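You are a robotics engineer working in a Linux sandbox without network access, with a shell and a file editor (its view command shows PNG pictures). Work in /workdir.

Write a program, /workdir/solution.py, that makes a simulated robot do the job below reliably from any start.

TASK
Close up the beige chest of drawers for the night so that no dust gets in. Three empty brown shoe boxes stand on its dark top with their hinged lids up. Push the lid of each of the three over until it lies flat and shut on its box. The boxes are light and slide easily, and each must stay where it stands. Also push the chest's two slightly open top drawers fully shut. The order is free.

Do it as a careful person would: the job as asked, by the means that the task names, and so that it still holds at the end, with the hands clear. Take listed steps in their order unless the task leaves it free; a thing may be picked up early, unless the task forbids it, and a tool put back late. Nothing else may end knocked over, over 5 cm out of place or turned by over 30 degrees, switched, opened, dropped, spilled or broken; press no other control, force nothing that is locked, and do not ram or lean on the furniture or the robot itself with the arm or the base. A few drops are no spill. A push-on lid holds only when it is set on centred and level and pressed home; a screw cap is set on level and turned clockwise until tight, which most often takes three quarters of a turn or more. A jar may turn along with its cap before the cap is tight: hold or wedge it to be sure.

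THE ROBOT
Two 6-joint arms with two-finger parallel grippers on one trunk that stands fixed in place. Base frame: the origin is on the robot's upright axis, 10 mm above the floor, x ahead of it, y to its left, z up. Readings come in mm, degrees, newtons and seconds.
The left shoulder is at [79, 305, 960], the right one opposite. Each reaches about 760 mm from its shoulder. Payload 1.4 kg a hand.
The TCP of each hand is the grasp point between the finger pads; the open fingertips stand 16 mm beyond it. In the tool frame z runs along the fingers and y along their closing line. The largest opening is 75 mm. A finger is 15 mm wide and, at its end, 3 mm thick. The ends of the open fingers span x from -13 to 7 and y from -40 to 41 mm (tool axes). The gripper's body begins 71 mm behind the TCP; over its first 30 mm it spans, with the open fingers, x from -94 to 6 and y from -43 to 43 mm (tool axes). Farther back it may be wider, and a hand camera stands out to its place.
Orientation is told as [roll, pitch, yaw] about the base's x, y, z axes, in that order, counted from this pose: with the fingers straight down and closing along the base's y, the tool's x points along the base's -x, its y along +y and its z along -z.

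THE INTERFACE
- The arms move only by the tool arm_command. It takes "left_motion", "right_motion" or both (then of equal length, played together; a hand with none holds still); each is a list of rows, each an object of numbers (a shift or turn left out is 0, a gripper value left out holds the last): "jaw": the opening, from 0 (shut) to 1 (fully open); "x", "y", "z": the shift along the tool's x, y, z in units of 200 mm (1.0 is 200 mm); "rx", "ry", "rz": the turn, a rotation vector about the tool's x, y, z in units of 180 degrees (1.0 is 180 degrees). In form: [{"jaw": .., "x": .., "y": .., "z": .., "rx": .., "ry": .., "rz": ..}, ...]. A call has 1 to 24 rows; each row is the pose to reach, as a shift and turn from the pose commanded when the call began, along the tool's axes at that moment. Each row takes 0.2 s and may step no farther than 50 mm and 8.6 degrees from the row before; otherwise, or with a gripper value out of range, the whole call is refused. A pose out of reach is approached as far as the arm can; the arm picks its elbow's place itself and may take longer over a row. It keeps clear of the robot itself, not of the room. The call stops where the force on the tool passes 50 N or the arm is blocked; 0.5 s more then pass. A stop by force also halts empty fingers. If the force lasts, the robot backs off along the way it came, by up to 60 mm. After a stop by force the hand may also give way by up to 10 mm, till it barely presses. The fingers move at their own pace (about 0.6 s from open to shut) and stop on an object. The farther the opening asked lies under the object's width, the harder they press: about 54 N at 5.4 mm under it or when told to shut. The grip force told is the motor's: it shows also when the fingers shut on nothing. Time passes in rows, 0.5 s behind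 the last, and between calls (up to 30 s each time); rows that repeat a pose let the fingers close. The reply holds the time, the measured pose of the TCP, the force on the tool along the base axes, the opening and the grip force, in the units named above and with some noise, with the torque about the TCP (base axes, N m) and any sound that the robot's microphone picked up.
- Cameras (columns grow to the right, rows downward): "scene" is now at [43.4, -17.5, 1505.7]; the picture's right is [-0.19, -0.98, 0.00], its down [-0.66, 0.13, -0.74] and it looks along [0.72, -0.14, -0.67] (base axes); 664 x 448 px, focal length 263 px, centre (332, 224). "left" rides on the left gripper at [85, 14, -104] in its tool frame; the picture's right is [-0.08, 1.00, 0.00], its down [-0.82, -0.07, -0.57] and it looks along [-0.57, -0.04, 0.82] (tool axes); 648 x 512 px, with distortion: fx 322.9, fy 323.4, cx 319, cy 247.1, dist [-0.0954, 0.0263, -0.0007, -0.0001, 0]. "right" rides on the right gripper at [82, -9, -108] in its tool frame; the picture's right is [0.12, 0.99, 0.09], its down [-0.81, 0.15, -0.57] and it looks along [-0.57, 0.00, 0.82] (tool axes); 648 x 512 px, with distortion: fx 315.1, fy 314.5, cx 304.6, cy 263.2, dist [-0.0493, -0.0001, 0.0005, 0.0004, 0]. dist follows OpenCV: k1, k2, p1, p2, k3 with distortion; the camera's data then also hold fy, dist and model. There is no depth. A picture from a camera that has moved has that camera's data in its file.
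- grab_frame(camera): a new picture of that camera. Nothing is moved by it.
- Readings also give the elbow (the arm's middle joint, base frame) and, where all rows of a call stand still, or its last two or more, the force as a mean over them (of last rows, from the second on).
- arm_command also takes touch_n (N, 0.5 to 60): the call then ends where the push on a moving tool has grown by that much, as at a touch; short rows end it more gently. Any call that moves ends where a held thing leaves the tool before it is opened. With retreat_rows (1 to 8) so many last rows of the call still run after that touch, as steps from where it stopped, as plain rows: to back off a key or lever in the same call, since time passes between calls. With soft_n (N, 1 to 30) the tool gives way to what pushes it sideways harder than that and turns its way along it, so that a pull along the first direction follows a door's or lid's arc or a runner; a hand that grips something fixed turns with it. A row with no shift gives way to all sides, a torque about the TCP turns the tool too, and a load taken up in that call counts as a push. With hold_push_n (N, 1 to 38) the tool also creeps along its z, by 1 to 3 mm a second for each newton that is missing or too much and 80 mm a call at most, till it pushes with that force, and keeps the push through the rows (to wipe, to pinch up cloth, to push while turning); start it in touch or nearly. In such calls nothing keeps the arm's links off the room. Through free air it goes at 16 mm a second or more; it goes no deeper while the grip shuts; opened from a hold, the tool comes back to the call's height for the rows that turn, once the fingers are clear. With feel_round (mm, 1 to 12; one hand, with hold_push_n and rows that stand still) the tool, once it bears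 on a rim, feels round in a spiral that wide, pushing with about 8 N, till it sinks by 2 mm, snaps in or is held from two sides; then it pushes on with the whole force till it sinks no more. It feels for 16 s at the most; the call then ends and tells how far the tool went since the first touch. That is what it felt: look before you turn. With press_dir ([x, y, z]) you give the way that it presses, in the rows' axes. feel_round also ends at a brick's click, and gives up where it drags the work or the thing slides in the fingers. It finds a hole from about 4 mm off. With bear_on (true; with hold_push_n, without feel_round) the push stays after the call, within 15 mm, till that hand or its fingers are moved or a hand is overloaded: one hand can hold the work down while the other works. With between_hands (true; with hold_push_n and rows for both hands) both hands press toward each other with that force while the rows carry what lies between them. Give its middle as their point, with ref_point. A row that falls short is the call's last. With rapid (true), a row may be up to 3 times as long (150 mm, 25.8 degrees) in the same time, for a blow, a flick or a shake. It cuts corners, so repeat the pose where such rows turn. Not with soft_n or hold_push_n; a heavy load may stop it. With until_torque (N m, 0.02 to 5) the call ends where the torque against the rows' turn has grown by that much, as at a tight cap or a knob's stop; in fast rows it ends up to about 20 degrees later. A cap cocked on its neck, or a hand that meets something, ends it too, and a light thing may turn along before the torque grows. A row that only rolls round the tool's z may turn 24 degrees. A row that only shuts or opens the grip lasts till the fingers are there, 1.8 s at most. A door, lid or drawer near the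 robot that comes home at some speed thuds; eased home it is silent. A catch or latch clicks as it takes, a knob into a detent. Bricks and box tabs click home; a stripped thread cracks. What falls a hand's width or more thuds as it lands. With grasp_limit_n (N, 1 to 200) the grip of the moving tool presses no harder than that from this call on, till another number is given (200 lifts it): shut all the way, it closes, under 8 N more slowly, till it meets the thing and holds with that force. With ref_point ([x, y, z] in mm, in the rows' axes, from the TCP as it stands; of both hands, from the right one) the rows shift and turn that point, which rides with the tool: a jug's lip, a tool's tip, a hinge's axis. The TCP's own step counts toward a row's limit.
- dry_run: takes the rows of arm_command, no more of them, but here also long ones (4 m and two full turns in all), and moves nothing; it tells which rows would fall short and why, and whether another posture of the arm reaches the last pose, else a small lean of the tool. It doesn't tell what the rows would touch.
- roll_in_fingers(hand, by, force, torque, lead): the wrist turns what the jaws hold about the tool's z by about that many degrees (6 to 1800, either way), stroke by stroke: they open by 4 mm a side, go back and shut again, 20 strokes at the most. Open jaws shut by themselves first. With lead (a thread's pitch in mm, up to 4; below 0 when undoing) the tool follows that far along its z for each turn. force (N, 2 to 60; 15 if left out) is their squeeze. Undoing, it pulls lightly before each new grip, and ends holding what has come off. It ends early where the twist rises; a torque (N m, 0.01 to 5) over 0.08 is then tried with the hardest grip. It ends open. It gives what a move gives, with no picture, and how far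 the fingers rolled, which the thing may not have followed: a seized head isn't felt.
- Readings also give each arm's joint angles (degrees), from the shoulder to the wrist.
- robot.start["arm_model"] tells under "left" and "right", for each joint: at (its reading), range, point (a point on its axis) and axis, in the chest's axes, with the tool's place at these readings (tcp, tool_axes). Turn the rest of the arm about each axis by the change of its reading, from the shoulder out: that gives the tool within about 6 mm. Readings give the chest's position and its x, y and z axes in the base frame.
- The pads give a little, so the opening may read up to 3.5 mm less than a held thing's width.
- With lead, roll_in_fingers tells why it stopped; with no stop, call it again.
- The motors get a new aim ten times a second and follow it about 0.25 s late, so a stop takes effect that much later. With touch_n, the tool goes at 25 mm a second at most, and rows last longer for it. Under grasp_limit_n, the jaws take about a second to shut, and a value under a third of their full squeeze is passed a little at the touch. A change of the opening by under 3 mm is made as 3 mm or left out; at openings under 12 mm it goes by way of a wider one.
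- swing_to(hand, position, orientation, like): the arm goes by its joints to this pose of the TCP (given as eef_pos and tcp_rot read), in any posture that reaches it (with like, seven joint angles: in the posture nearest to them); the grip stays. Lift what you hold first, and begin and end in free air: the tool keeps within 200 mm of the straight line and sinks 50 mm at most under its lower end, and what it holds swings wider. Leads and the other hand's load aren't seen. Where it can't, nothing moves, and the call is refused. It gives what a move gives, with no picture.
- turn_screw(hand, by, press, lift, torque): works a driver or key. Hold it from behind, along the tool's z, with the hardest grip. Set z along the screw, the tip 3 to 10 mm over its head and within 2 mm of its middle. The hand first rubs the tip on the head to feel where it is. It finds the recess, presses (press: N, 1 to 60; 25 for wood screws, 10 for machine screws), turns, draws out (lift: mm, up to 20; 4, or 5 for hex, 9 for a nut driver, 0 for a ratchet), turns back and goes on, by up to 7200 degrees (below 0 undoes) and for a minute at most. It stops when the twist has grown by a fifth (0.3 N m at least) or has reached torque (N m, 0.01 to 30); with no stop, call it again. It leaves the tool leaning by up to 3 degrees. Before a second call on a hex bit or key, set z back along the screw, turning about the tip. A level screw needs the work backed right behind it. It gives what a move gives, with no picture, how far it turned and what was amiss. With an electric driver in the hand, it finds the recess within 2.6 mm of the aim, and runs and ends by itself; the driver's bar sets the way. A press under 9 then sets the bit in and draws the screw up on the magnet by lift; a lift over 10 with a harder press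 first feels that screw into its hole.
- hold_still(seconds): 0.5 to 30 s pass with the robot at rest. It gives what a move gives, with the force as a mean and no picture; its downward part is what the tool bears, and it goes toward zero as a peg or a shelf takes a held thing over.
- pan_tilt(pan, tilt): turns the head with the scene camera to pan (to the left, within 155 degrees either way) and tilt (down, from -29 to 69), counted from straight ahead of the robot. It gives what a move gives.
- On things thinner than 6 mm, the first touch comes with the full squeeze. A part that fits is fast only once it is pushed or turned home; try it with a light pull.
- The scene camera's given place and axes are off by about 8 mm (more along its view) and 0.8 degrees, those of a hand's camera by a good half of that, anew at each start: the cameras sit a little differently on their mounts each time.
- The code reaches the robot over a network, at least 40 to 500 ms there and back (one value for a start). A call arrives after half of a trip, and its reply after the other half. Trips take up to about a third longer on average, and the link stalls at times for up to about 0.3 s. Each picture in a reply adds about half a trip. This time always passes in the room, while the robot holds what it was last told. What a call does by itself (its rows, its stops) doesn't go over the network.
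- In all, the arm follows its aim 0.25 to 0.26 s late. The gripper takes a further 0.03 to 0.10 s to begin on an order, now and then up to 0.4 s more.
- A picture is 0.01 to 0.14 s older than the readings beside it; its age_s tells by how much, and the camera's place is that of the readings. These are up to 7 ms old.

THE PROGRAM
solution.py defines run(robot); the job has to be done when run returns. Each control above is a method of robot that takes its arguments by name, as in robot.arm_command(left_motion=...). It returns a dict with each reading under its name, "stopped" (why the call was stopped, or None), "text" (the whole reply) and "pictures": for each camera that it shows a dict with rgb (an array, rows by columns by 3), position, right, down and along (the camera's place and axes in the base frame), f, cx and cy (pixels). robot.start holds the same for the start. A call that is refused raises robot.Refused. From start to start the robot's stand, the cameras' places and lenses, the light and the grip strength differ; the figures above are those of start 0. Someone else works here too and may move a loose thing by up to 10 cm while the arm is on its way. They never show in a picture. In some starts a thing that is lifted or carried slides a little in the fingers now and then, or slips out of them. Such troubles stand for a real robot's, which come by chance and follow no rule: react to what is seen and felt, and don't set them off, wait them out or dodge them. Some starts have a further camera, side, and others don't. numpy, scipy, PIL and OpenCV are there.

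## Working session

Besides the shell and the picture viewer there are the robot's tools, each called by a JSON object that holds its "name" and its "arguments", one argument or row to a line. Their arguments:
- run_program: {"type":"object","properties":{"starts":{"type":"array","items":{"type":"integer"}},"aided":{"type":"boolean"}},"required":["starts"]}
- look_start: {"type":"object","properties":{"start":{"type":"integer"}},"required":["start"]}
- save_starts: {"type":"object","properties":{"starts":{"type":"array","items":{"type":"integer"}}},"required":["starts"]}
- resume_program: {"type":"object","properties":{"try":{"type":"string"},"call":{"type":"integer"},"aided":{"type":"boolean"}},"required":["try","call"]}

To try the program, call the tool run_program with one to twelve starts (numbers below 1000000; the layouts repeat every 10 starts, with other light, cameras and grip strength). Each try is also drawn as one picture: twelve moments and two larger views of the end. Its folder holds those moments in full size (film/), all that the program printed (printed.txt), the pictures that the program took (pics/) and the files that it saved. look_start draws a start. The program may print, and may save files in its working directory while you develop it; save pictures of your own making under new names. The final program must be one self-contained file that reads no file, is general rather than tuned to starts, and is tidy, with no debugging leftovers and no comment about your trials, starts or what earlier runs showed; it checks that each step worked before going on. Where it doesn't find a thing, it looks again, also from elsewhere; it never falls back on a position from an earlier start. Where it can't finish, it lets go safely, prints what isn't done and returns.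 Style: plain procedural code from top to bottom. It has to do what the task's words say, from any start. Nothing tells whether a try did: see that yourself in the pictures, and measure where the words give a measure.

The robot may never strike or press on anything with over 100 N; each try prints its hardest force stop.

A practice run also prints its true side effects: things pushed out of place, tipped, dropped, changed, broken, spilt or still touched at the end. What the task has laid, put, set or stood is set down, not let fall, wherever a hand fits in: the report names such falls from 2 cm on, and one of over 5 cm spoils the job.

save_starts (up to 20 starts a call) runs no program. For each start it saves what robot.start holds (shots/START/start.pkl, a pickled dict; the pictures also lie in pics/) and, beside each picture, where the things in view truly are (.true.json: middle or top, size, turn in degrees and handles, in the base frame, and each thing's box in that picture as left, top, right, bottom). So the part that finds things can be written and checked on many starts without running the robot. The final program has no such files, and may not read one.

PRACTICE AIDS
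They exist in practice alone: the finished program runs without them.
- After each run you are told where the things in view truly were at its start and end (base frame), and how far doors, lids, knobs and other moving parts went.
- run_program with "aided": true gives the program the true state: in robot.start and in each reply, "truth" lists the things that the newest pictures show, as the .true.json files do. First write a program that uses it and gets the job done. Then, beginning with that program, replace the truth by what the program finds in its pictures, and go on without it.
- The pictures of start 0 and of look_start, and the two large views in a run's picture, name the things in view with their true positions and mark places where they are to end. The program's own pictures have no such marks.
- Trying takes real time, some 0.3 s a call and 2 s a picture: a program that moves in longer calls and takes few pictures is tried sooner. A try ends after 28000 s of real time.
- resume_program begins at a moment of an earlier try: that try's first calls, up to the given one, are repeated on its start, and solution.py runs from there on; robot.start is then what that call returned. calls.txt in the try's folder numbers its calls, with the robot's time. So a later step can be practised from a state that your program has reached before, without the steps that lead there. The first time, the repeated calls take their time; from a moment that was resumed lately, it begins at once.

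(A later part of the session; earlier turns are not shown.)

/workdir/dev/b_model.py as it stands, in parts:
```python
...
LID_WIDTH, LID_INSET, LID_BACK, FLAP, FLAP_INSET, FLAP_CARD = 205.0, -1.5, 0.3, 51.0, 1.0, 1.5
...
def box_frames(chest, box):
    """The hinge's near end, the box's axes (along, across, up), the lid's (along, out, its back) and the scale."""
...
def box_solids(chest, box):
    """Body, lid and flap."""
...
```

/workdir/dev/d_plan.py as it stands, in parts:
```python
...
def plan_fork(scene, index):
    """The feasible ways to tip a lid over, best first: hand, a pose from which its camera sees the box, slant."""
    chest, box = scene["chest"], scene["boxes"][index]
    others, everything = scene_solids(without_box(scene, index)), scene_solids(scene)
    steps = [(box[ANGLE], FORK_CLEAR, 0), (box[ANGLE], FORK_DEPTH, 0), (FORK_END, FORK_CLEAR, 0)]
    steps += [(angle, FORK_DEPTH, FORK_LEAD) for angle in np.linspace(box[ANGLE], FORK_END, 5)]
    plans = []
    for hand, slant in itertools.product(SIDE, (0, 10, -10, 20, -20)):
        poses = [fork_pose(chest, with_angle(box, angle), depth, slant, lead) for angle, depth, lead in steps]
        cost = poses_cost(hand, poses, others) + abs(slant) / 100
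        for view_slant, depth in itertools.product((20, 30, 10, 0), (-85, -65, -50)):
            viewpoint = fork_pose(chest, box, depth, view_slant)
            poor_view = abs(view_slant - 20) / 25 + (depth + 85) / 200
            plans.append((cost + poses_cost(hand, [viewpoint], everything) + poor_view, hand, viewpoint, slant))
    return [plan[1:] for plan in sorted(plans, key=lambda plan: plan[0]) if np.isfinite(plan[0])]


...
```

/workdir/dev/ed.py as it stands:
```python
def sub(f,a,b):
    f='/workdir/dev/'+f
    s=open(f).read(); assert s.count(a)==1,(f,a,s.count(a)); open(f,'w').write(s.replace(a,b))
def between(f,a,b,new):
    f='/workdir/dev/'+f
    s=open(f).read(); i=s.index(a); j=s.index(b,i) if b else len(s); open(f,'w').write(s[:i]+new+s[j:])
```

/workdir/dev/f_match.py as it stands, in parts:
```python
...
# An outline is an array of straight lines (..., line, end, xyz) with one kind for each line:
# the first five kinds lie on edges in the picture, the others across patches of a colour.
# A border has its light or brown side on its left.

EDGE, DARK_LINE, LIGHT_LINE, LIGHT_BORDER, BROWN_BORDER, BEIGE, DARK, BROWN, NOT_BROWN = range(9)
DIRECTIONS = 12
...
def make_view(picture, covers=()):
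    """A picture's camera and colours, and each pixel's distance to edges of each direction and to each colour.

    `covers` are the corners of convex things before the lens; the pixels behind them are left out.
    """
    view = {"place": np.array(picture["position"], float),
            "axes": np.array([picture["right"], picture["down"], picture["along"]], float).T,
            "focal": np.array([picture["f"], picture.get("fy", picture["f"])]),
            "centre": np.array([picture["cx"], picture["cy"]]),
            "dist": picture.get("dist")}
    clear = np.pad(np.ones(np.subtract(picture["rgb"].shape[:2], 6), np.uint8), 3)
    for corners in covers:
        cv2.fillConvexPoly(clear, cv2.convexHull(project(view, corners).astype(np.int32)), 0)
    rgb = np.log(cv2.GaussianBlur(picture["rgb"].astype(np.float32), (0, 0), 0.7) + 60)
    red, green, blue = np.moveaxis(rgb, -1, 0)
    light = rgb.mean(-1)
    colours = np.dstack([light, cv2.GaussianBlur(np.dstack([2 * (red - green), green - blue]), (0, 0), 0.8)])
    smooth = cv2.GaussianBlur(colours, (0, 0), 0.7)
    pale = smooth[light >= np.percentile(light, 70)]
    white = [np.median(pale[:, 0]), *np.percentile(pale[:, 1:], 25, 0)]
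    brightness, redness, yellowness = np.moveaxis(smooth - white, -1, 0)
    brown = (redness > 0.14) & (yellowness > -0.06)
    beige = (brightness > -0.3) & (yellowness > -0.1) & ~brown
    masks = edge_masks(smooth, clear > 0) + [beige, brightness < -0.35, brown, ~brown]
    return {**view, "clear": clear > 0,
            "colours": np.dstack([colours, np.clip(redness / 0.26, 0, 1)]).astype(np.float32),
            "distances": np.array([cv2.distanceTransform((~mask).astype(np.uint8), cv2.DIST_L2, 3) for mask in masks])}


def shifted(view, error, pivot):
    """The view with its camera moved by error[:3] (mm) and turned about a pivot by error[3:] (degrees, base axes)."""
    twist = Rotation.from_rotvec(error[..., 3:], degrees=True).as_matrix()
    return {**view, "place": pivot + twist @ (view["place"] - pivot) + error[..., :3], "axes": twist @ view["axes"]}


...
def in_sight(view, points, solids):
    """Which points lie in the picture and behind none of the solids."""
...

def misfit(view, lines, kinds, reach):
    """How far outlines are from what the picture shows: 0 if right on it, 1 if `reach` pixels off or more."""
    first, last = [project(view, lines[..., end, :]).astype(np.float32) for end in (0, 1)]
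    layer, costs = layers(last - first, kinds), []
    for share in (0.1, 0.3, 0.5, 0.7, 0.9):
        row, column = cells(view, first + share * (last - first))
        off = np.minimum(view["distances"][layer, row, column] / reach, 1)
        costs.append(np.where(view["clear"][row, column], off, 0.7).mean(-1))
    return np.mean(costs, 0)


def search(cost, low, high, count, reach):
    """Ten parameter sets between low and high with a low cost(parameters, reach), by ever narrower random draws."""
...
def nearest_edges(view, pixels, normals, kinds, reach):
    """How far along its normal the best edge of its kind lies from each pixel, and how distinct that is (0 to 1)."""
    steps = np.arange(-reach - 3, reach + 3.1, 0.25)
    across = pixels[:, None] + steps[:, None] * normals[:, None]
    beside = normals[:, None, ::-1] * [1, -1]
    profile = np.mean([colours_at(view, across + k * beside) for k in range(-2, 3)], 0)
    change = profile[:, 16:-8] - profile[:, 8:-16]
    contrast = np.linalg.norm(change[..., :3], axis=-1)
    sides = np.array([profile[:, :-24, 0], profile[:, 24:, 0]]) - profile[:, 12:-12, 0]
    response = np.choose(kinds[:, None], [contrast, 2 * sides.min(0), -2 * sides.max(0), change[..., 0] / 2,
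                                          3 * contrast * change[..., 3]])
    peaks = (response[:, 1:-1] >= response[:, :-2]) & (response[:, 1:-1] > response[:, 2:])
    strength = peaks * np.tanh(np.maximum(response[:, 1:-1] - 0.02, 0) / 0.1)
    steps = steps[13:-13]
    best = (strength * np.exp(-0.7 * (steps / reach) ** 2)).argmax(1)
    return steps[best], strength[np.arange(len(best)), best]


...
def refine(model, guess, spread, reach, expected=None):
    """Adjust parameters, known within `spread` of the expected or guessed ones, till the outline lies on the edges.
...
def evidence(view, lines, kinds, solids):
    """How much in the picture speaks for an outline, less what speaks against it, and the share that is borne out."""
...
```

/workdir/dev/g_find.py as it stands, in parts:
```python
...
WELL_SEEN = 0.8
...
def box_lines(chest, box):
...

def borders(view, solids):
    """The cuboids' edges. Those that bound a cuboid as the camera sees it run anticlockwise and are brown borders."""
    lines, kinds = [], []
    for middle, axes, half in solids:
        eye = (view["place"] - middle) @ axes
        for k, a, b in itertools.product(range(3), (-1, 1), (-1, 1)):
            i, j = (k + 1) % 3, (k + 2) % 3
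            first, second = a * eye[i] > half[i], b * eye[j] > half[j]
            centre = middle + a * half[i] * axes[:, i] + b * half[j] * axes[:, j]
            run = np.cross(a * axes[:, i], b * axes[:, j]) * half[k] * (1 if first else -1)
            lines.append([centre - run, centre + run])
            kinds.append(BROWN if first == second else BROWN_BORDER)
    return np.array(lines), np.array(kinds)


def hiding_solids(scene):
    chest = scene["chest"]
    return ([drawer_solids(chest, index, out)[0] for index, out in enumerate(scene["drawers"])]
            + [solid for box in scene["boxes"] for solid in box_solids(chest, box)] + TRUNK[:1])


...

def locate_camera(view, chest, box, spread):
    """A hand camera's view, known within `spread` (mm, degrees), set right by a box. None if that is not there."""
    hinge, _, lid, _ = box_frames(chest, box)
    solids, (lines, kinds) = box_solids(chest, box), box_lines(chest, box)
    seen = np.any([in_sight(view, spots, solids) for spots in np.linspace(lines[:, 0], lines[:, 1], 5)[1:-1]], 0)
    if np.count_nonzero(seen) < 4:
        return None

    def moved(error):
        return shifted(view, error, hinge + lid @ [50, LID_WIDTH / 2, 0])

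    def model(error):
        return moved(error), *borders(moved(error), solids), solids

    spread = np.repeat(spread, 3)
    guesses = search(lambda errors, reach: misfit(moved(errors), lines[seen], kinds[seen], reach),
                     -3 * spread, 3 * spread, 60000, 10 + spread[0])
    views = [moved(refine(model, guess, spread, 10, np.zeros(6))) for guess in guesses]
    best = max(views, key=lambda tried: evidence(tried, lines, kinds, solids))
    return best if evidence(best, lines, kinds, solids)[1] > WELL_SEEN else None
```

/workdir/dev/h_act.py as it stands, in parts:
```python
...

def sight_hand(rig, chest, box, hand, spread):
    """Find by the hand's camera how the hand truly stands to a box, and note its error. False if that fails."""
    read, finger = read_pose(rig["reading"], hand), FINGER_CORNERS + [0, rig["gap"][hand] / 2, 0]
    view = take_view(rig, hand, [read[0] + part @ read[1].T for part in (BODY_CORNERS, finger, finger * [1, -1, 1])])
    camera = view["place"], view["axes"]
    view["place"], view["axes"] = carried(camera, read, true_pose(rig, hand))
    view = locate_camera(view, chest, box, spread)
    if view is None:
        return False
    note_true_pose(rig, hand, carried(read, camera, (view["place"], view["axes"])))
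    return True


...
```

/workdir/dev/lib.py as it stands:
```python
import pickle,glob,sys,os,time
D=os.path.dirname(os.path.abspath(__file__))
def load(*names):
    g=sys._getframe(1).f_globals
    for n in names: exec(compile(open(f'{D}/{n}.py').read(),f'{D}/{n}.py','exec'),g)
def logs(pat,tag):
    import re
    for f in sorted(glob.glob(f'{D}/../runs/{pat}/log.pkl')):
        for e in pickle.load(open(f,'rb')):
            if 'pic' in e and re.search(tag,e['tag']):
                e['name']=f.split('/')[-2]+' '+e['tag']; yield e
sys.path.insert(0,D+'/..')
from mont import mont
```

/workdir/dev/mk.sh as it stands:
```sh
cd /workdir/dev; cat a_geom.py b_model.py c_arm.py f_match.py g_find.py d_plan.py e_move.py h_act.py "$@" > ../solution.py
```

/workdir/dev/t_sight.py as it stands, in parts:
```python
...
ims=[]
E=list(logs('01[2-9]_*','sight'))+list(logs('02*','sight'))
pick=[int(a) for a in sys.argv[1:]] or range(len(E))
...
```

View /workdir/v/a.png

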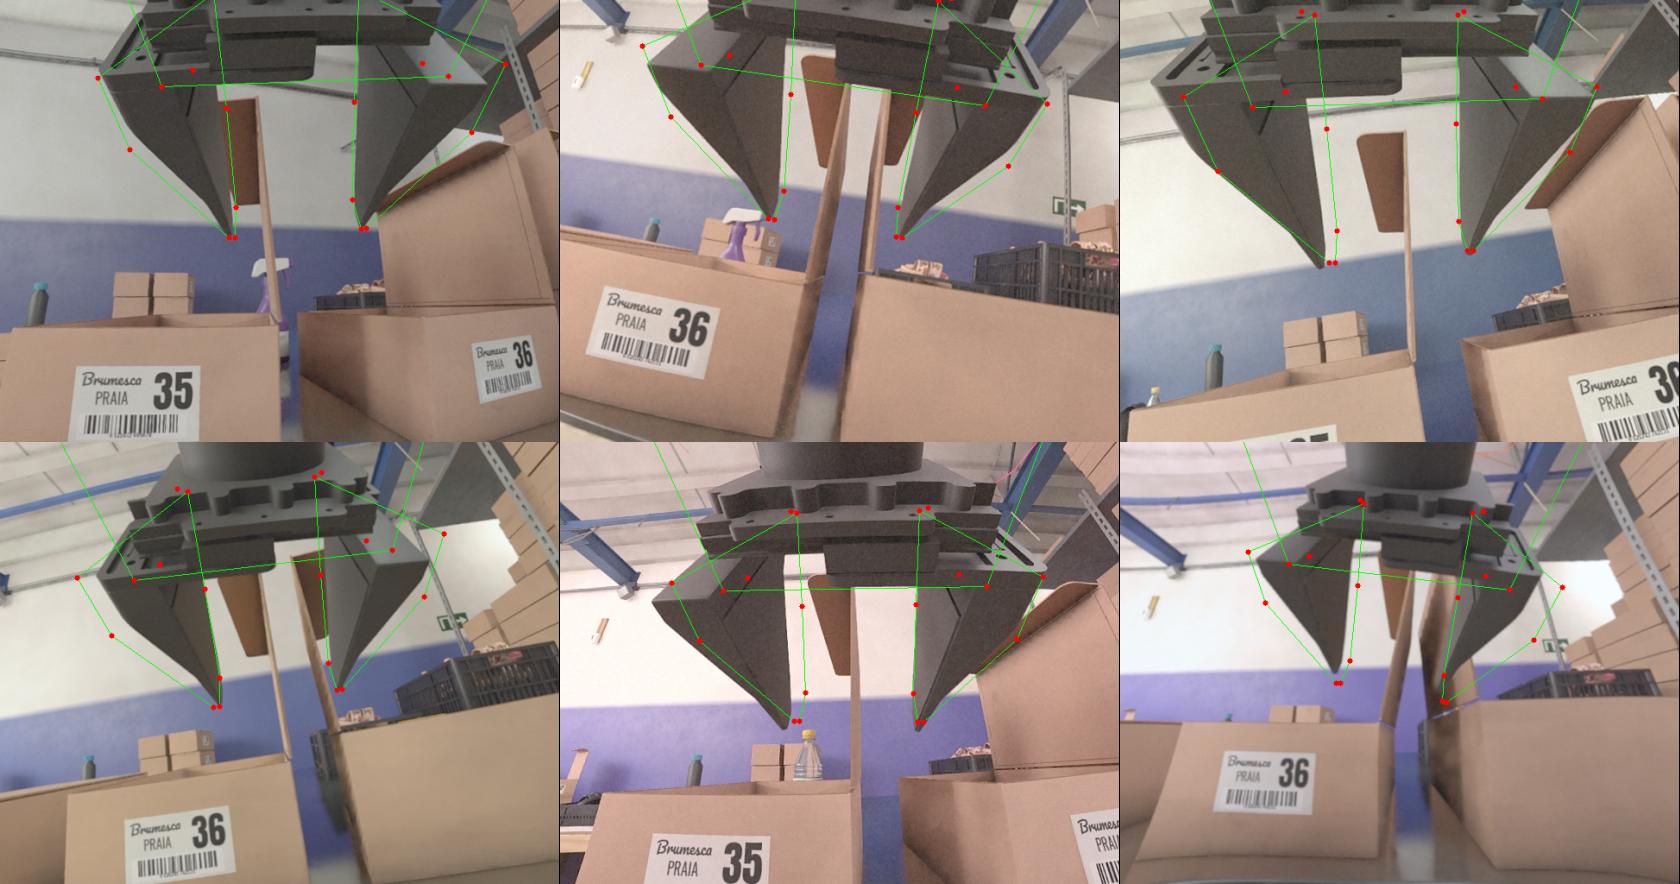

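```bash
cd /workdir/dev; python - <<'E'
from ed import *
between('g_find.py','def borders','def hiding_solids','')
between('g_find.py','def locate_camera',None,'''def locate_camera(view, scene, index, spread):
    """A hand camera's view, known within `spread` (mm, degrees), set right by one box and its neighbours.

    None if that box is not clearly seen.
    """
    hinge, _, lid, _ = box_frames(scene["chest"], scene["boxes"][index])
    solids, outlines = hiding_solids(scene), [box_lines(scene["chest"], box) for box in scene["boxes"]]
    lines, kinds = map(np.concatenate, zip(*outlines))
    seen = sum(in_sight(view, spots, solids) for spots in np.linspace(lines[:, 0], lines[:, 1], 7)[1:-1]) > 1
    if np.count_nonzero(seen) < 4:
        return None

    def moved(error):
        return shifted(view, error, hinge + lid @ [50, LID_WIDTH / 2, 0])

    def with_all(error):
        return moved(error), lines, kinds, solids

    def with_one(error):
        return moved(error), *outlines[index], solids

    spread = np.repeat(spread, 3)
    guesses = search(lambda errors, reach: misfit(moved(errors), lines[seen], kinds[seen], reach),
                     -3 * spread, 3 * spread, 60000, 10 + spread[0])
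    fits = [refine(with_all, guess, spread, 10, np.zeros(6)) for guess in guesses]
    best = refine(with_one, max(fits, key=lambda error: evidence(*with_all(error))), np.repeat([2, 0.4], 3), 6)
    return moved(best) if evidence(*with_one(best))[1] > WELL_SEEN else None


''')
sub('f_match.py','''# the first five kinds lie on edges in the picture, the others across patches of a colour.
# A border has its light or brown side on its left.''','''# the first four kinds lie on edges in the picture, the others across patches of a colour.
# A border has its light side on its left.''')
sub('f_match.py','LIGHT_BORDER, BROWN_BORDER, BEIGE, DARK, BROWN, NOT_BROWN = range(9)','LIGHT_BORDER, BEIGE, DARK, BROWN, NOT_BROWN = range(8)')
sub('f_match.py','''"clear": clear > 0,
            "colours": np.dstack([colours, np.clip(redness / 0.26, 0, 1)]).astype(np.float32),''','''"clear": clear > 0, "colours": colours,''')
sub('f_match.py','np.linalg.norm(change[..., :3], axis=-1)','np.linalg.norm(change, axis=-1)')
sub('f_match.py',''' change[..., 0] / 2,
                                          3 * contrast * change[..., 3]])''',' change[..., 0] / 2])')
sub('h_act.py','def sight_hand(rig, chest, box, hand','def sight_hand(rig, scene, index, hand')
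sub('h_act.py','locate_camera(view, chest, box, spread)','locate_camera(view, scene, index, spread)')
sub('h_act.py','sight_hand(rig, chest, box, hand','sight_hand(rig, scene, index, hand')
sub('t_sight.py',"E=list(logs('01[2-9]_*','sight'))+list(logs('02*','sight'))","""A=list(logs('01[2-9]_*','sight|watch|look'))+list(logs('02*','sight|watch|look'));E=[]
for k,e in enumerate(A):
    if e['tag']!='sight': continue
    if not isinstance(e['args'][0],dict):
        sc=[x['args'][0] if x['tag']=='watch' else x['args'] for x in A[k:] if x['tag']!='sight'][0];e['args']=(sc,e['job'][1],*e['args'][2:])
    E.append(e)
os.chdir(D+'/..')""")
E
time python t_sight.py
```

```text
0 012_start0 0 l 18 175 0.95 [-10.9  -6.2   7.3   1.1  -0.6  -1.9]
1 012_start0 0 l 5 86 0.96 [-10.4  -4.4  18.1   0.9  -0.2  -2.1]
2 012_start0 1 r 18 225 0.89 [  2.3 -12.    2.4  -2.1   3.2  -1.6]
3 012_start0 1 r 5 207 0.97 [  6.4 -12.7   4.   -0.4   3.6  -1.6]
4 012_start0 2 r 18 229 0.99 [ 10.3 -10.1  -1.3  -1.    3.   -1.8]
5 012_start0 2 r 5 118 0.99 [ 7.4 -2.8  1.3 -1.   3.7 -3.1]
6 012_start11 0 l 18 210 0.97 [-7.5  7.  10.2 -4.6 -0.9  2.3]
7 012_start11 0 l 5 80 0.99 [-14.5   3.   17.3  -4.1  -0.8   0.8]
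8 012_start11 1 l 18 156 0.91 [-13.    1.2  10.5  -4.8  -0.8   1.5]
9 012_start11 1 l 5 79 0.99 [-12.3  -5.1  12.3  -5.   -0.2   1.1]
10 012_start11 2 l 18 243 0.99 [-7.6 -9.7  8.6 -5.  -0.8  2.5]
11 012_start11 2 l 5 116 0.95 [-1.3 -3.3  2.3 -7.3 -1.5 -0.8]
12 012_start2 0 l 18 221 0.97 [ 3.4 18.2 -4.6 -0.3  2.  -1. ]
13 012_start2 0 l 5 131 0.96 [ 5.4 16.7 -1.5  0.5  2.4  0.4]
14 012_start2 1 l 18 241 0.99 [ 8.8 11.4 -9.6  4.6  1.7 -1.2]
15 012_start2 1 l 5 80 0.99 [11.6  7.8  4.9  4.8  2.8  0.5]
16 012_start2 2 l 18 234 0.93 [12.3 11.  -8.6  4.6  1.6 -1. ]
17 012_start2 2 l 5 85 0.97 [ 8.2  5.1 -2.5  2.2  1.8  0.4]
18 013_start0 0 l 18 176 0.94 [-8.3 -4.2  6.8  1.  -0.5 -2. ]
19 013_start0 0 l 5 78 0.99 [-10.1  -4.8  17.7   1.9  -0.6  -2.2]
20 013_start0 1 r 18 265 0.92 [  8.9 -11.8  -3.   -2.    3.5  -1.2]
21 013_start0 1 r 5 187 0.95 [  5.9 -12.    2.6  -0.8   4.   -1.2]
22 013_start0 2 r 18 198 0.99 [14.8 -7.5 -1.5 -1.4  3.4 -1.6]
23 013_start0 2 r 5 104 0.95 [ 5.  -3.8 -1.2 -1.1  3.5 -2.4]
24 013_start3 0 l 18 196 0.99 [-4.4  9.8  6.8 -0.2 -0.3  0.5]
25 013_start3 0 l 5 87 1.0 [-5.3  6.8  8.6 -0.1  0.   0.9]
26 013_start3 1 l 18 210 0.99 [-3.3  8.7  3.8  0.4 -0.2  0.6]
27 013_start3 1 l 5 112 0.94 [-7.1  4.2  6.4  0.3 -0.6  0.4]
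28 013_start3 1 l 18 160 0.93 [-7.4  5.5  4.6 -0.   0.   1.2]
29 013_start3 1 l 5 120 0.99 [-5.   6.   4.   0.2  0.3  0.2]
30 013_start3 1 l 18 185 0.95 [-6.3  6.5  4.3  0.2 -0.3  0.4]
31 013_start3 1 l 5 83 0.98 [ 3.9  4.6  7.8 -1.2 -0.2  0.7]
32 013_start3 2 l 18 129 0.89 [-21.9   6.2   5.1   0.2  -0.4   0.9]
33 013_start3 2 l 5 123 1.0 [-16.4  10.2  -9.9  -1.6  -1.2   1. ]
34 013_start4 0 l 18 184 0.97 [ 4.  -2.8  7.7 -1.5 -1.5 -0.6]
35 013_start4 0 l 5 91 0.98 [-1.6 -4.  10.7 -0.1 -2.3 -1.1]
36 013_start4 1 l 18 219 0.99 [ 3.4 -8.9  5.4 -1.5 -1.   0.3]
37 013_start4 1 l 5 118 0.98 [ -1.4 -11.3   5.6  -1.3  -1.6  -1.5]
38 013_start4 2 l 18 245 0.96 [ 1.9 -8.3  6.7 -1.4 -0.7 -1.1]
39 013_start4 2 l 5 118 0.99 [-8.6 -0.1  3.4 -3.2 -2.3 -1.6]
40 013_start7 0 r 18 269 0.99 [ 14.4 -11.5  -2.5   0.8   0.3   0.1]
41 013_start7 0 r 5 129 1.0 [ 10.2 -12.    1.5   0.9   0.6   1. ]
42 013_start7 1 r 18 143 0.93 [ 0.5 -6.  -3.4  4.6  1.7 -2.3]
43 013_start7 1 r 5 119 0.99 [  8.8 -16.3   3.3   3.3   1.3   0.7]
44 013_start7 2 r 18 161 0.94 [ 12.6 -17.2  -5.6   4.3   0.6  -1.2]
45 013_start7 2 r 5 75 1.0 [  5.4 -19.8   7.3   4.2   1.3   1. ]
46 013_start8 0 l 18 189 0.97 [-4.8  9.6 -7.9 -0.3 -4.5 -1.5]
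47 013_start8 0 l 5 127 0.96 [-12.7   5.5  -0.3  -0.4  -4.6  -0.3]
48 013_start8 1 l 18 194 0.97 [-5.7  0.1 -8.1 -2.2 -3.2 -1.1]
49 013_start8 1 l 5 120 0.98 [-7.8 -2.2 -7.2 -1.6 -2.5 -0.8]
50 013_start8 2 r 18 166 0.99 [ 17.6   9.9 -17.7  -3.6   4.3  -0.2]
51 013_start8 2 r 5 92 0.96 [  5.8  16.9 -24.5  -1.7   2.2  -1.1]
52 013_start9 0 l 18 215 0.98 [ 2.   7.8 -3.4 -2.4 -2.9  0.1]
53 013_start9 0 l 5 143 0.99 [-3.6  4.9 -1.1 -2.7 -2.6  0.6]
54 013_start9 1 r 18 17 0.75 [-32.7 -20.5 -11.4  -1.7   5.2   2.3]
55 013_start9 1 l 18 214 0.98 [ 0.2  3.9 -5.5 -3.4 -1.4 -0.2]
56 013_start9 1 l 5 81 0.99 [-0.5  3.6  3.6 -4.4 -1.1  0.7]
57 013_start9 2 r 18 165 0.99 [ 22.3  -1.7 -15.9  -1.3   3.5   0.1]
58 013_start9 2 r 5 45 0.89 [ 12.6   7.  -26.6   1.3   1.6   0.5]
real	1m23.070s
user	1m22.949s
sys	0m0.408s
```

```bash
cd /workdir; python dev/t_sight.py 54 32 5 58 3 47
```

```text
54 013_start9 1 r 18 17 0.75 [-32.7 -20.5 -11.4  -1.7   5.2   2.3]
32 013_start3 2 l 18 129 0.89 [-21.9   6.2   5.1   0.2  -0.4   0.9]
5 012_start0 2 r 5 117 0.97 [ 7.8 -8.8  3.7 -1.1  4.  -2.3]
58 013_start9 2 r 5 49 0.9 [ 12.2   7.  -27.7   1.2   1.5   0.5]
3 012_start0 1 r 5 208 0.97 [  6.4 -12.7   4.   -0.4   3.6  -1.6]
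47 013_start8 0 l 5 127 0.96 [-12.7   5.5  -0.3  -0.4  -4.6  -0.3]
```

View /workdir/v/a.png

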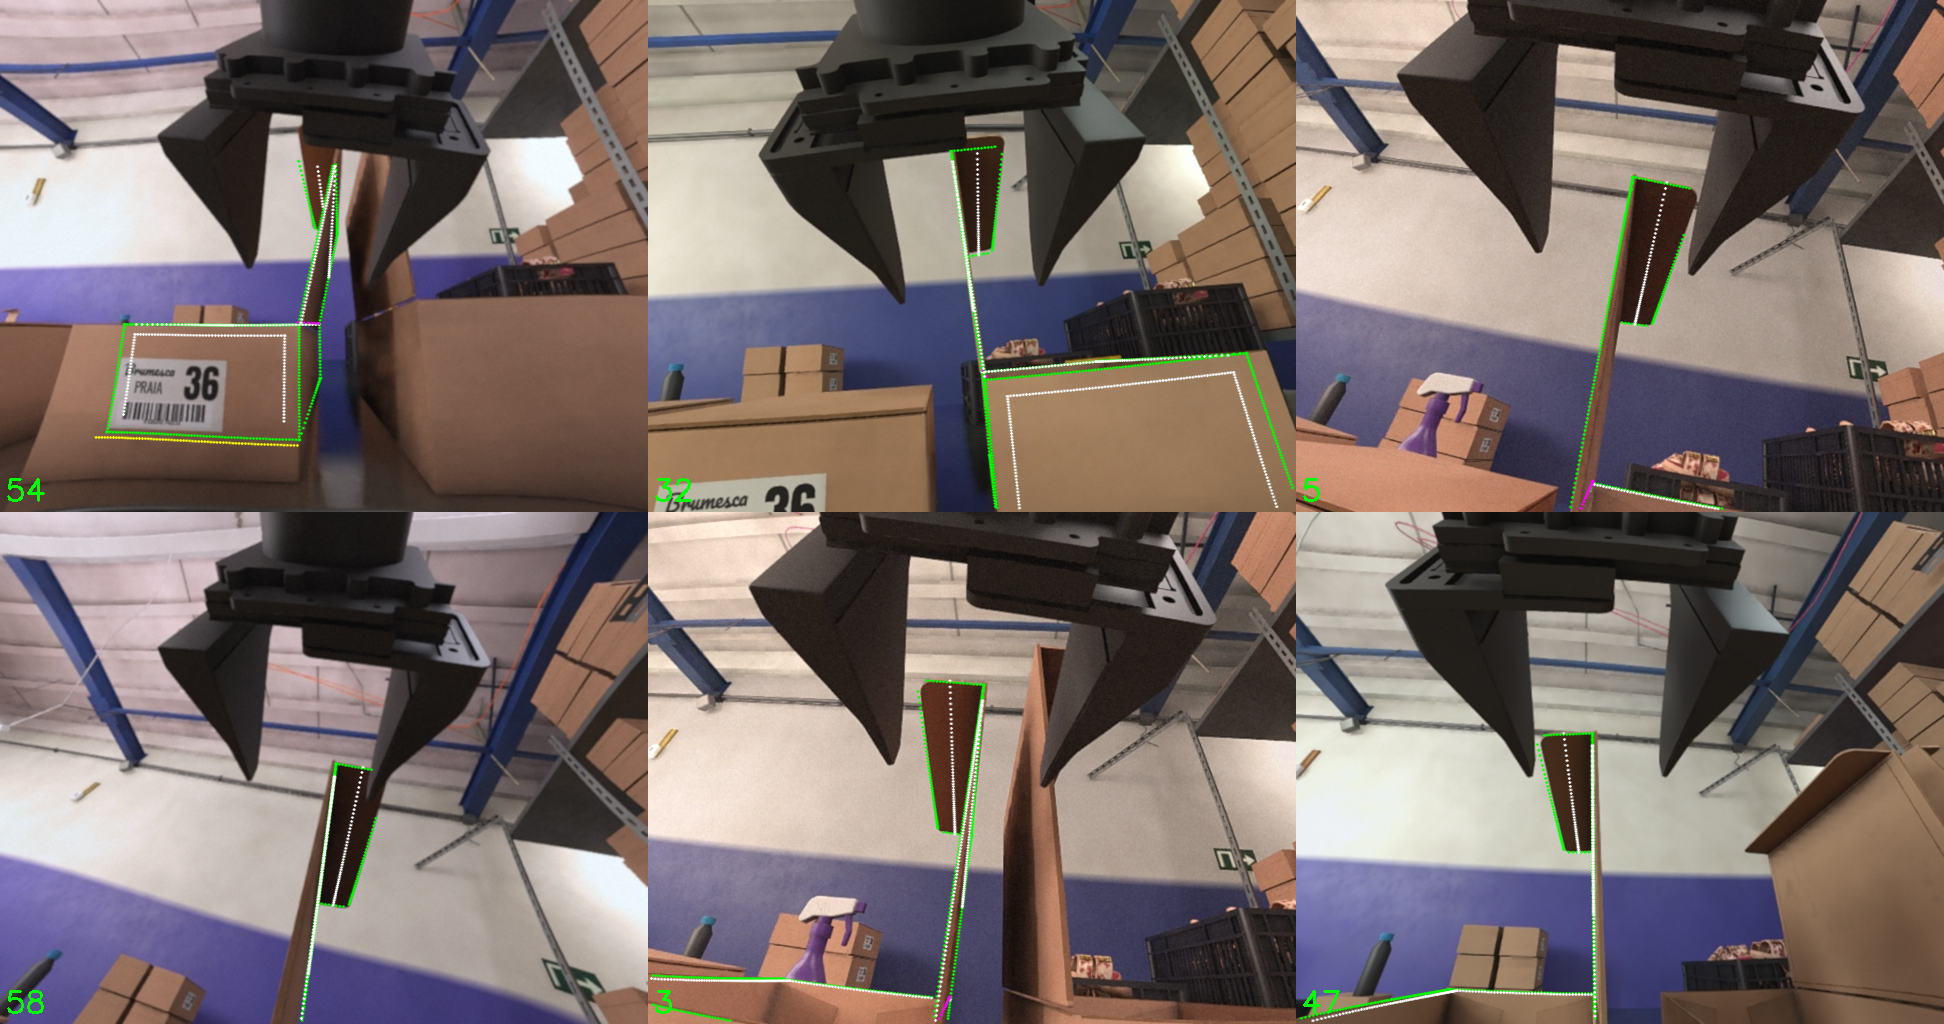

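```bash
cd /workdir/dev; python - <<'E'
from ed import *
sub('g_find.py','def hiding_solids','''def borders(view, solids):
    """The cuboids' edges. Those that bound a cuboid as the camera sees it run anticlockwise and are brown borders."""
    lines, kinds = [], []
    for middle, axes, half in solids:
        eye = (view["place"] - middle) @ axes
        for k, a, b in itertools.product(range(3), (-1, 1), (-1, 1)):
            i, j = (k + 1) % 3, (k + 2) % 3
            first, second = a * eye[i] > half[i], b * eye[j] > half[j]
            centre = middle + a * half[i] * axes[:, i] + b * half[j] * axes[:, j]
            run = np.cross(a * axes[:, i], b * axes[:, j]) * half[k] * (1 if first else -1)
            lines.append([centre - run, centre + run])
            kinds.append(BROWN if first == second else BROWN_BORDER)
    return np.array(lines), np.array(kinds)


def hiding_solids''')
between('g_find.py','    def with_all',None,'''    def whole(error):
        return moved(error), lines, kinds, solids

    def lid_alone(error):
        return moved(error), *borders(moved(error), box_solids(chest, box)[1:]), solids

    spread = np.repeat(spread, 3)
    guesses = search(lambda errors, reach: misfit(moved(errors), lines[seen], kinds[seen], reach, 0.3),
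                     -3 * spread, 3 * spread, 60000, 10 + spread[0])
    fits = [refine(whole, guess, spread, 10, np.zeros(6)) for guess in guesses]
    best = moved(refine(lid_alone, max(fits, key=lambda error: evidence(*whole(error))), np.repeat([2, 0.5], 3), 10))
    return best if evidence(best, *outlines[index], solids)[1] > WELL_SEEN else None


''')
sub('g_find.py','''    hinge, _, lid, _ = box_frames(scene["chest"], scene["boxes"][index])
    solids, outlines = hiding_solids(scene), [box_lines(scene["chest"], box) for box in scene["boxes"]]
''','''    chest, box = scene["chest"], scene["boxes"][index]
    hinge, _, lid, _ = box_frames(chest, box)
    solids, outlines = hiding_solids(scene), [box_lines(chest, each) for each in scene["boxes"]]
''')
sub('f_match.py','''# the first four kinds lie on edges in the picture, the others across patches of a colour.
# A border has its light side on its left.''','''# the first five kinds lie on edges in the picture, the others across patches of a colour.
# A border has its light or brown side on its left.''')
sub('f_match.py','LIGHT_BORDER, BEIGE, DARK, BROWN, NOT_BROWN = range(8)','LIGHT_BORDER, BROWN_BORDER, BEIGE, DARK, BROWN, NOT_BROWN = range(9)')
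sub('f_match.py','''"clear": clear > 0, "colours": colours,''','''"clear": clear > 0,
            "colours": np.dstack([colours, np.clip(redness / 0.26, 0, 1)]).astype(np.float32),''')
sub('f_match.py','np.linalg.norm(change, axis=-1)','np.linalg.norm(change[..., :3], axis=-1)')
sub('f_match.py',' change[..., 0] / 2])',''' change[..., 0] / 2,
                                          3 * contrast * change[..., 3]])''')
sub('f_match.py','''def misfit(view, lines, kinds, reach):
    """How far outlines are from what the picture shows: 0 if right on it, 1 if `reach` pixels off or more."""''','''def misfit(view, lines, kinds, reach, unseen=0.7):
    """How far outlines are from what the picture shows: 0 if right on it, 1 if `reach` pixels off, else `unseen`."""''')
sub('f_match.py','off, 0.7).mean','off, unseen).mean')
E
time python t_sight.py
```

```text
0 012_start0 0 l 18 110 0.88 [-9.1 -4.9  5.6  1.8 -0.8 -2.5]
1 012_start0 0 l 5 60 0.88 [-9.7 -4.4 13.9  1.7 -0.7 -2.1]
2 012_start0 1 r 18 195 0.87 [ 9.3 -8.7  3.  -1.8  3.3 -1.9]
3 012_start0 1 r 5 161 0.93 [10.3 -8.1  5.9 -0.4  3.8 -2.1]
4 012_start0 2 r 18 132 0.88 [10.7 -9.9 -1.8 -1.5  3.2 -1.9]
5 012_start0 2 r 5 104 0.93 [ 9.  -9.3  3.3 -0.9  4.2 -2.2]
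6 012_start11 0 l 18 128 0.89 [-9.3  6.  10.2 -4.  -0.9  2.5]
7 012_start11 0 l 5 63 0.95 [-13.    2.6  15.9  -4.2  -0.8   0.8]
8 012_start11 1 l 18 217 0.95 [-11.4  -5.   10.2  -4.5  -0.8   2.1]
9 012_start11 1 l 5 78 1.0 [-12.8  -5.4  14.   -5.    0.1   1.2]
10 012_start11 2 l 18 260 0.99 [-7.3 -7.5  8.  -5.4 -0.7  2.2]
11 012_start11 2 l 5 107 0.97 [-15.6  -5.2  19.7  -6.5   0.9  -0. ]
12 012_start2 0 l 18 152 0.89 [ 5.6 15.  -5.6  0.3  2.  -0.3]
13 012_start2 0 l 5 125 0.95 [ 6.5 16.  -3.6  0.8  2.2  0.5]
14 012_start2 1 l 18 217 0.97 [10.9 10.7 -9.1  5.2  2.  -1.1]
15 012_start2 1 l 5 80 0.99 [11.6  8.2  2.3  4.7  2.6  0.3]
16 012_start2 2 l 18 188 0.89 [12.  10.  -9.3  3.8  1.7 -0.9]
17 012_start2 2 l 5 119 0.97 [ 6.8  8.1 -9.8  3.   1.1  0.1]
18 013_start0 0 l 18 109 0.86 [-6.3 -3.6  5.1  1.8 -0.7 -2.3]
19 013_start0 0 l 5 66 0.93 [-9.5 -4.7 14.1  1.7 -0.8 -2.4]
20 013_start0 1 r 18 152 0.84 [ 9.7 -9.4 -1.3 -1.8  3.5 -1.5]
21 013_start0 1 r 5 148 0.92 [ 9.8 -7.5  4.2 -0.8  4.1 -1.7]
22 013_start0 2 r 18 131 0.91 [14.  -7.2 -3.4 -2.   3.2 -1.8]
23 013_start0 2 r 5 77 0.84 [  6.2 -10.3   0.5  -1.1   4.   -1.5]
24 013_start3 0 l 18 85 0.83 [-5.7  8.5  6.   0.7 -0.3  0.7]
25 013_start3 0 l 5 86 1.0 [-5.4  7.7  6.5  0.9 -0.1  0.9]
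26 013_start3 1 l 18 133 0.91 [-3.1  8.   3.   1.1 -0.2  0.7]
27 013_start3 1 l 5 116 0.91 [-5.1  1.7  5.   0.4 -0.7  0.7]
28 013_start3 1 l 18 115 0.87 [-1.   2.   3.3  0.5 -0.1  1.8]
29 013_start3 1 l 5 121 0.98 [-4.8  5.7  1.6  1.   0.2  0.1]
30 013_start3 1 l 18 157 0.92 [-5.   6.   3.3  0.8 -0.2  0.4]
31 013_start3 1 l 5 78 0.97 [-4.2  5.9 10.3 -0.3  0.5  0.6]
32 013_start3 2 l 18 127 0.9 [-4.9  5.8  2.4 -0.5 -0.3  0.5]
33 013_start3 2 l 5 107 0.99 [-11.9   8.7  -3.5  -1.8  -0.7   0.8]
34 013_start4 0 l 18 139 0.92 [-0.4 -2.8  9.  -0.9 -1.1 -0.5]
35 013_start4 0 l 5 90 0.97 [-4.1 -3.9 15.4 -0.1 -1.6 -1.1]
36 013_start4 1 l 18 144 0.91 [ 1.6 -6.9  4.5 -0.9 -0.9 -0.3]
37 013_start4 1 l 5 109 0.97 [ -5.2 -12.2   8.8  -1.1  -1.   -1.3]
38 013_start4 2 l 18 182 0.91 [ 2.1 -9.8  5.6 -2.  -0.5 -0.9]
39 013_start4 2 l 5 119 0.99 [-7.5 -4.8 14.9 -2.7 -1.1 -1.1]
40 013_start7 0 r 18 15 0.77 [14.9 -9.7 -1.2  1.3  0.4 -0.1]
41 013_start7 0 r 5 73 0.94 [13.3 -7.3  3.   0.8  0.7  0.5]
42 013_start7 1 r 18 229 0.95 [ 17.  -12.7  -4.    4.5   1.6  -1.4]
43 013_start7 1 r 5 69 0.92 [ 12.3 -11.2   5.3   3.1   1.4   0.2]
44 013_start7 2 r 18 189 0.98 [16.6 -9.8 -8.2  4.2  0.4 -2.8]
45 013_start7 2 r 5 73 0.99 [  3.8 -17.8  -0.3   4.1   0.7   0.8]
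46 013_start8 0 l 18 108 0.87 [-8.1 10.1 -6.9  0.4 -4.1 -1.6]
47 013_start8 0 l 5 81 0.86 [-10.5  -2.5   0.3  -0.2  -4.2   2.1]
48 013_start8 1 l 18 123 0.89 [-5.5 -1.3 -4.6 -1.9 -2.8 -0.8]
49 013_start8 1 l 5 118 0.97 [ -7.9  -1.7 -10.1  -0.6  -2.6  -0.8]
50 013_start8 2 r 18 -50 0.71 [ 16.9  11.3 -20.1  -4.3   3.6  -0.6]
51 013_start8 2 r 5 85 0.99 [ 10.5  12.6 -18.4  -3.1   2.8  -0.9]
52 013_start9 0 l 18 73 0.82 [ 0.5  7.2 -3.4 -1.6 -2.8  0.2]
53 013_start9 0 l 5 125 0.96 [-1.2  7.3  0.2 -2.2 -2.4  0.3]
54 013_start9 1 r 18 88 0.77 [ 19.4  -2.6 -20.8  -0.9   2.8   0.3]
55 013_start9 1 l 18 68 0.8 [ 1.8  2.1 -6.3 -2.6 -1.4  0.2]
56 013_start9 1 l 5 72 0.95 [-3.9  4.5  6.5 -3.4 -0.6  0.7]
57 013_start9 2 r 18 189 0.99 [ 21.2  -1.  -19.   -1.4   2.9  -0. ]
58 013_start9 2 r 5 75 0.99 [ 16.2  -1.1 -24.4  -1.5   1.7   1. ]
real	1m32.929s
user	1m32.729s
sys	0m0.369s
```

```bash
cd /workdir/dev; ls -la; cat mk.sh; wc -l a_geom.py b_model.py c_arm.py f_match.py g_find.py d_plan.py e_move.py h_act.py
```

```text
total 228
drwxr-xr-x 2 agent agent  4096 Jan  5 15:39 .
drwxr-xr-x 8 agent agent  4096 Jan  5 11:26 ..
-rw-r--r-- 1 agent agent  1322 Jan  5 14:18 a_geom.py
-rw-r--r-- 1 agent agent  4206 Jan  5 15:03 b_model.py
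-rw-r--r-- 1 agent agent  3688 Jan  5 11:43 b_model_old.py
-rw-r--r-- 1 agent agent  2526 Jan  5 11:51 ba.py
-rw-r--r-- 1 agent agent  1215 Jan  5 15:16 brief.py
-rw-r--r-- 1 agent agent 10216 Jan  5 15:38 c_arm.py
-rw-r--r-- 1 agent agent  3955 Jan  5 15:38 d_plan.py
-rw-r--r-- 1 agent agent  2146 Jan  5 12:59 d_plan_old.py
-rw-r--r-- 1 agent agent  1081 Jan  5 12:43 data.py
-rw-r--r-- 1 agent agent  1009 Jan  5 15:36 draw.py
-rw-r--r-- 1 agent agent  4023 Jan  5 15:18 e_move.py
-rw-r--r-- 1 agent agent  2845 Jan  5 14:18 e_move_old.py
-rw-r--r-- 1 agent agent   287 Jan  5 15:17 ed.py
-rw-r--r-- 1 agent agent 10158 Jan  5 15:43 f_match.py
-rw-r--r-- 1 agent agent 11304 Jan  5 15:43 g_find.py
-rw-r--r-- 1 agent agent 10328 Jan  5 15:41 h_act.py
-rw-r--r-- 1 agent agent  3150 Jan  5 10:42 kin0.py
-rw-r--r-- 1 agent agent   520 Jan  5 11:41 lib.py
-rw-r--r-- 1 agent agent  1938 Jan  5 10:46 m1.py
-rw-r--r-- 1 agent agent   924 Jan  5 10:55 m2.py
-rw-r--r-- 1 agent agent   778 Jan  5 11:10 m3.py
-rw-r--r-- 1 agent agent   123 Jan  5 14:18 mk.sh
-rw-r--r-- 1 agent agent  1476 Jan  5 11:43 s0.py
-rw-r--r-- 1 agent agent  1406 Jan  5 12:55 t_again.py
-rw-r--r-- 1 agent agent   576 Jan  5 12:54 t_dr.py
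-rw-r--r-- 1 agent agent  1593 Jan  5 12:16 t_find.py
-rw-r--r-- 1 agent agent   447 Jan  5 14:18 t_loc.py
-rw-r--r-- 1 agent agent   854 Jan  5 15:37 t_mask.py
-rw-r--r-- 1 agent agent   910 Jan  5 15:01 t_plan.py
-rw-r--r-- 1 agent agent  1876 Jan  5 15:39 t_s2.py
-rw-r--r-- 1 agent agent  1583 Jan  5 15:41 t_sight.py
-rw-r--r-- 1 agent agent   822 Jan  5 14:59 t_tips.py
-rw-r--r-- 1 agent agent  1261 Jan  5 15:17 t_way.py
-rw-r--r-- 1 agent agent  1078 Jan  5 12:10 truthw.py
-rw-r--r-- 1 agent agent   910 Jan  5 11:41 v0.py
-rw-r--r-- 1 agent agent   521 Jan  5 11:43 v1.py
-rw-r--r-- 1 agent agent   836 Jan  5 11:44 v2.py
-rw-r--r-- 1 agent agent   791 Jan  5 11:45 v3.py
-rw-r--r-- 1 agent agent   406 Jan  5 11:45 v4.py
-rw-r--r-- 1 agent agent   620 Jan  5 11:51 v5.py
-rw-r--r-- 1 agent agent   804 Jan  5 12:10 v6.py
-rw-r--r-- 1 agent agent  3371 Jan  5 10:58 x1.py
-rw-r--r-- 1 agent agent  4049 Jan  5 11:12 x2.py
-rw-r--r-- 1 agent agent  4380 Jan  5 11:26 x3.py
-rw-r--r-- 1 agent agent  3702 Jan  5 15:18 z_log.py
cd /workdir/dev; cat a_geom.py b_model.py c_arm.py f_match.py g_find.py d_plan.py e_move.py h_act.py "$@" > ../solution.py
   43 a_geom.py
   92 b_model.py
  208 c_arm.py
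  184 f_match.py
  228 g_find.py
   68 d_plan.py
   86 e_move.py
  212 h_act.py
 1121 total
```

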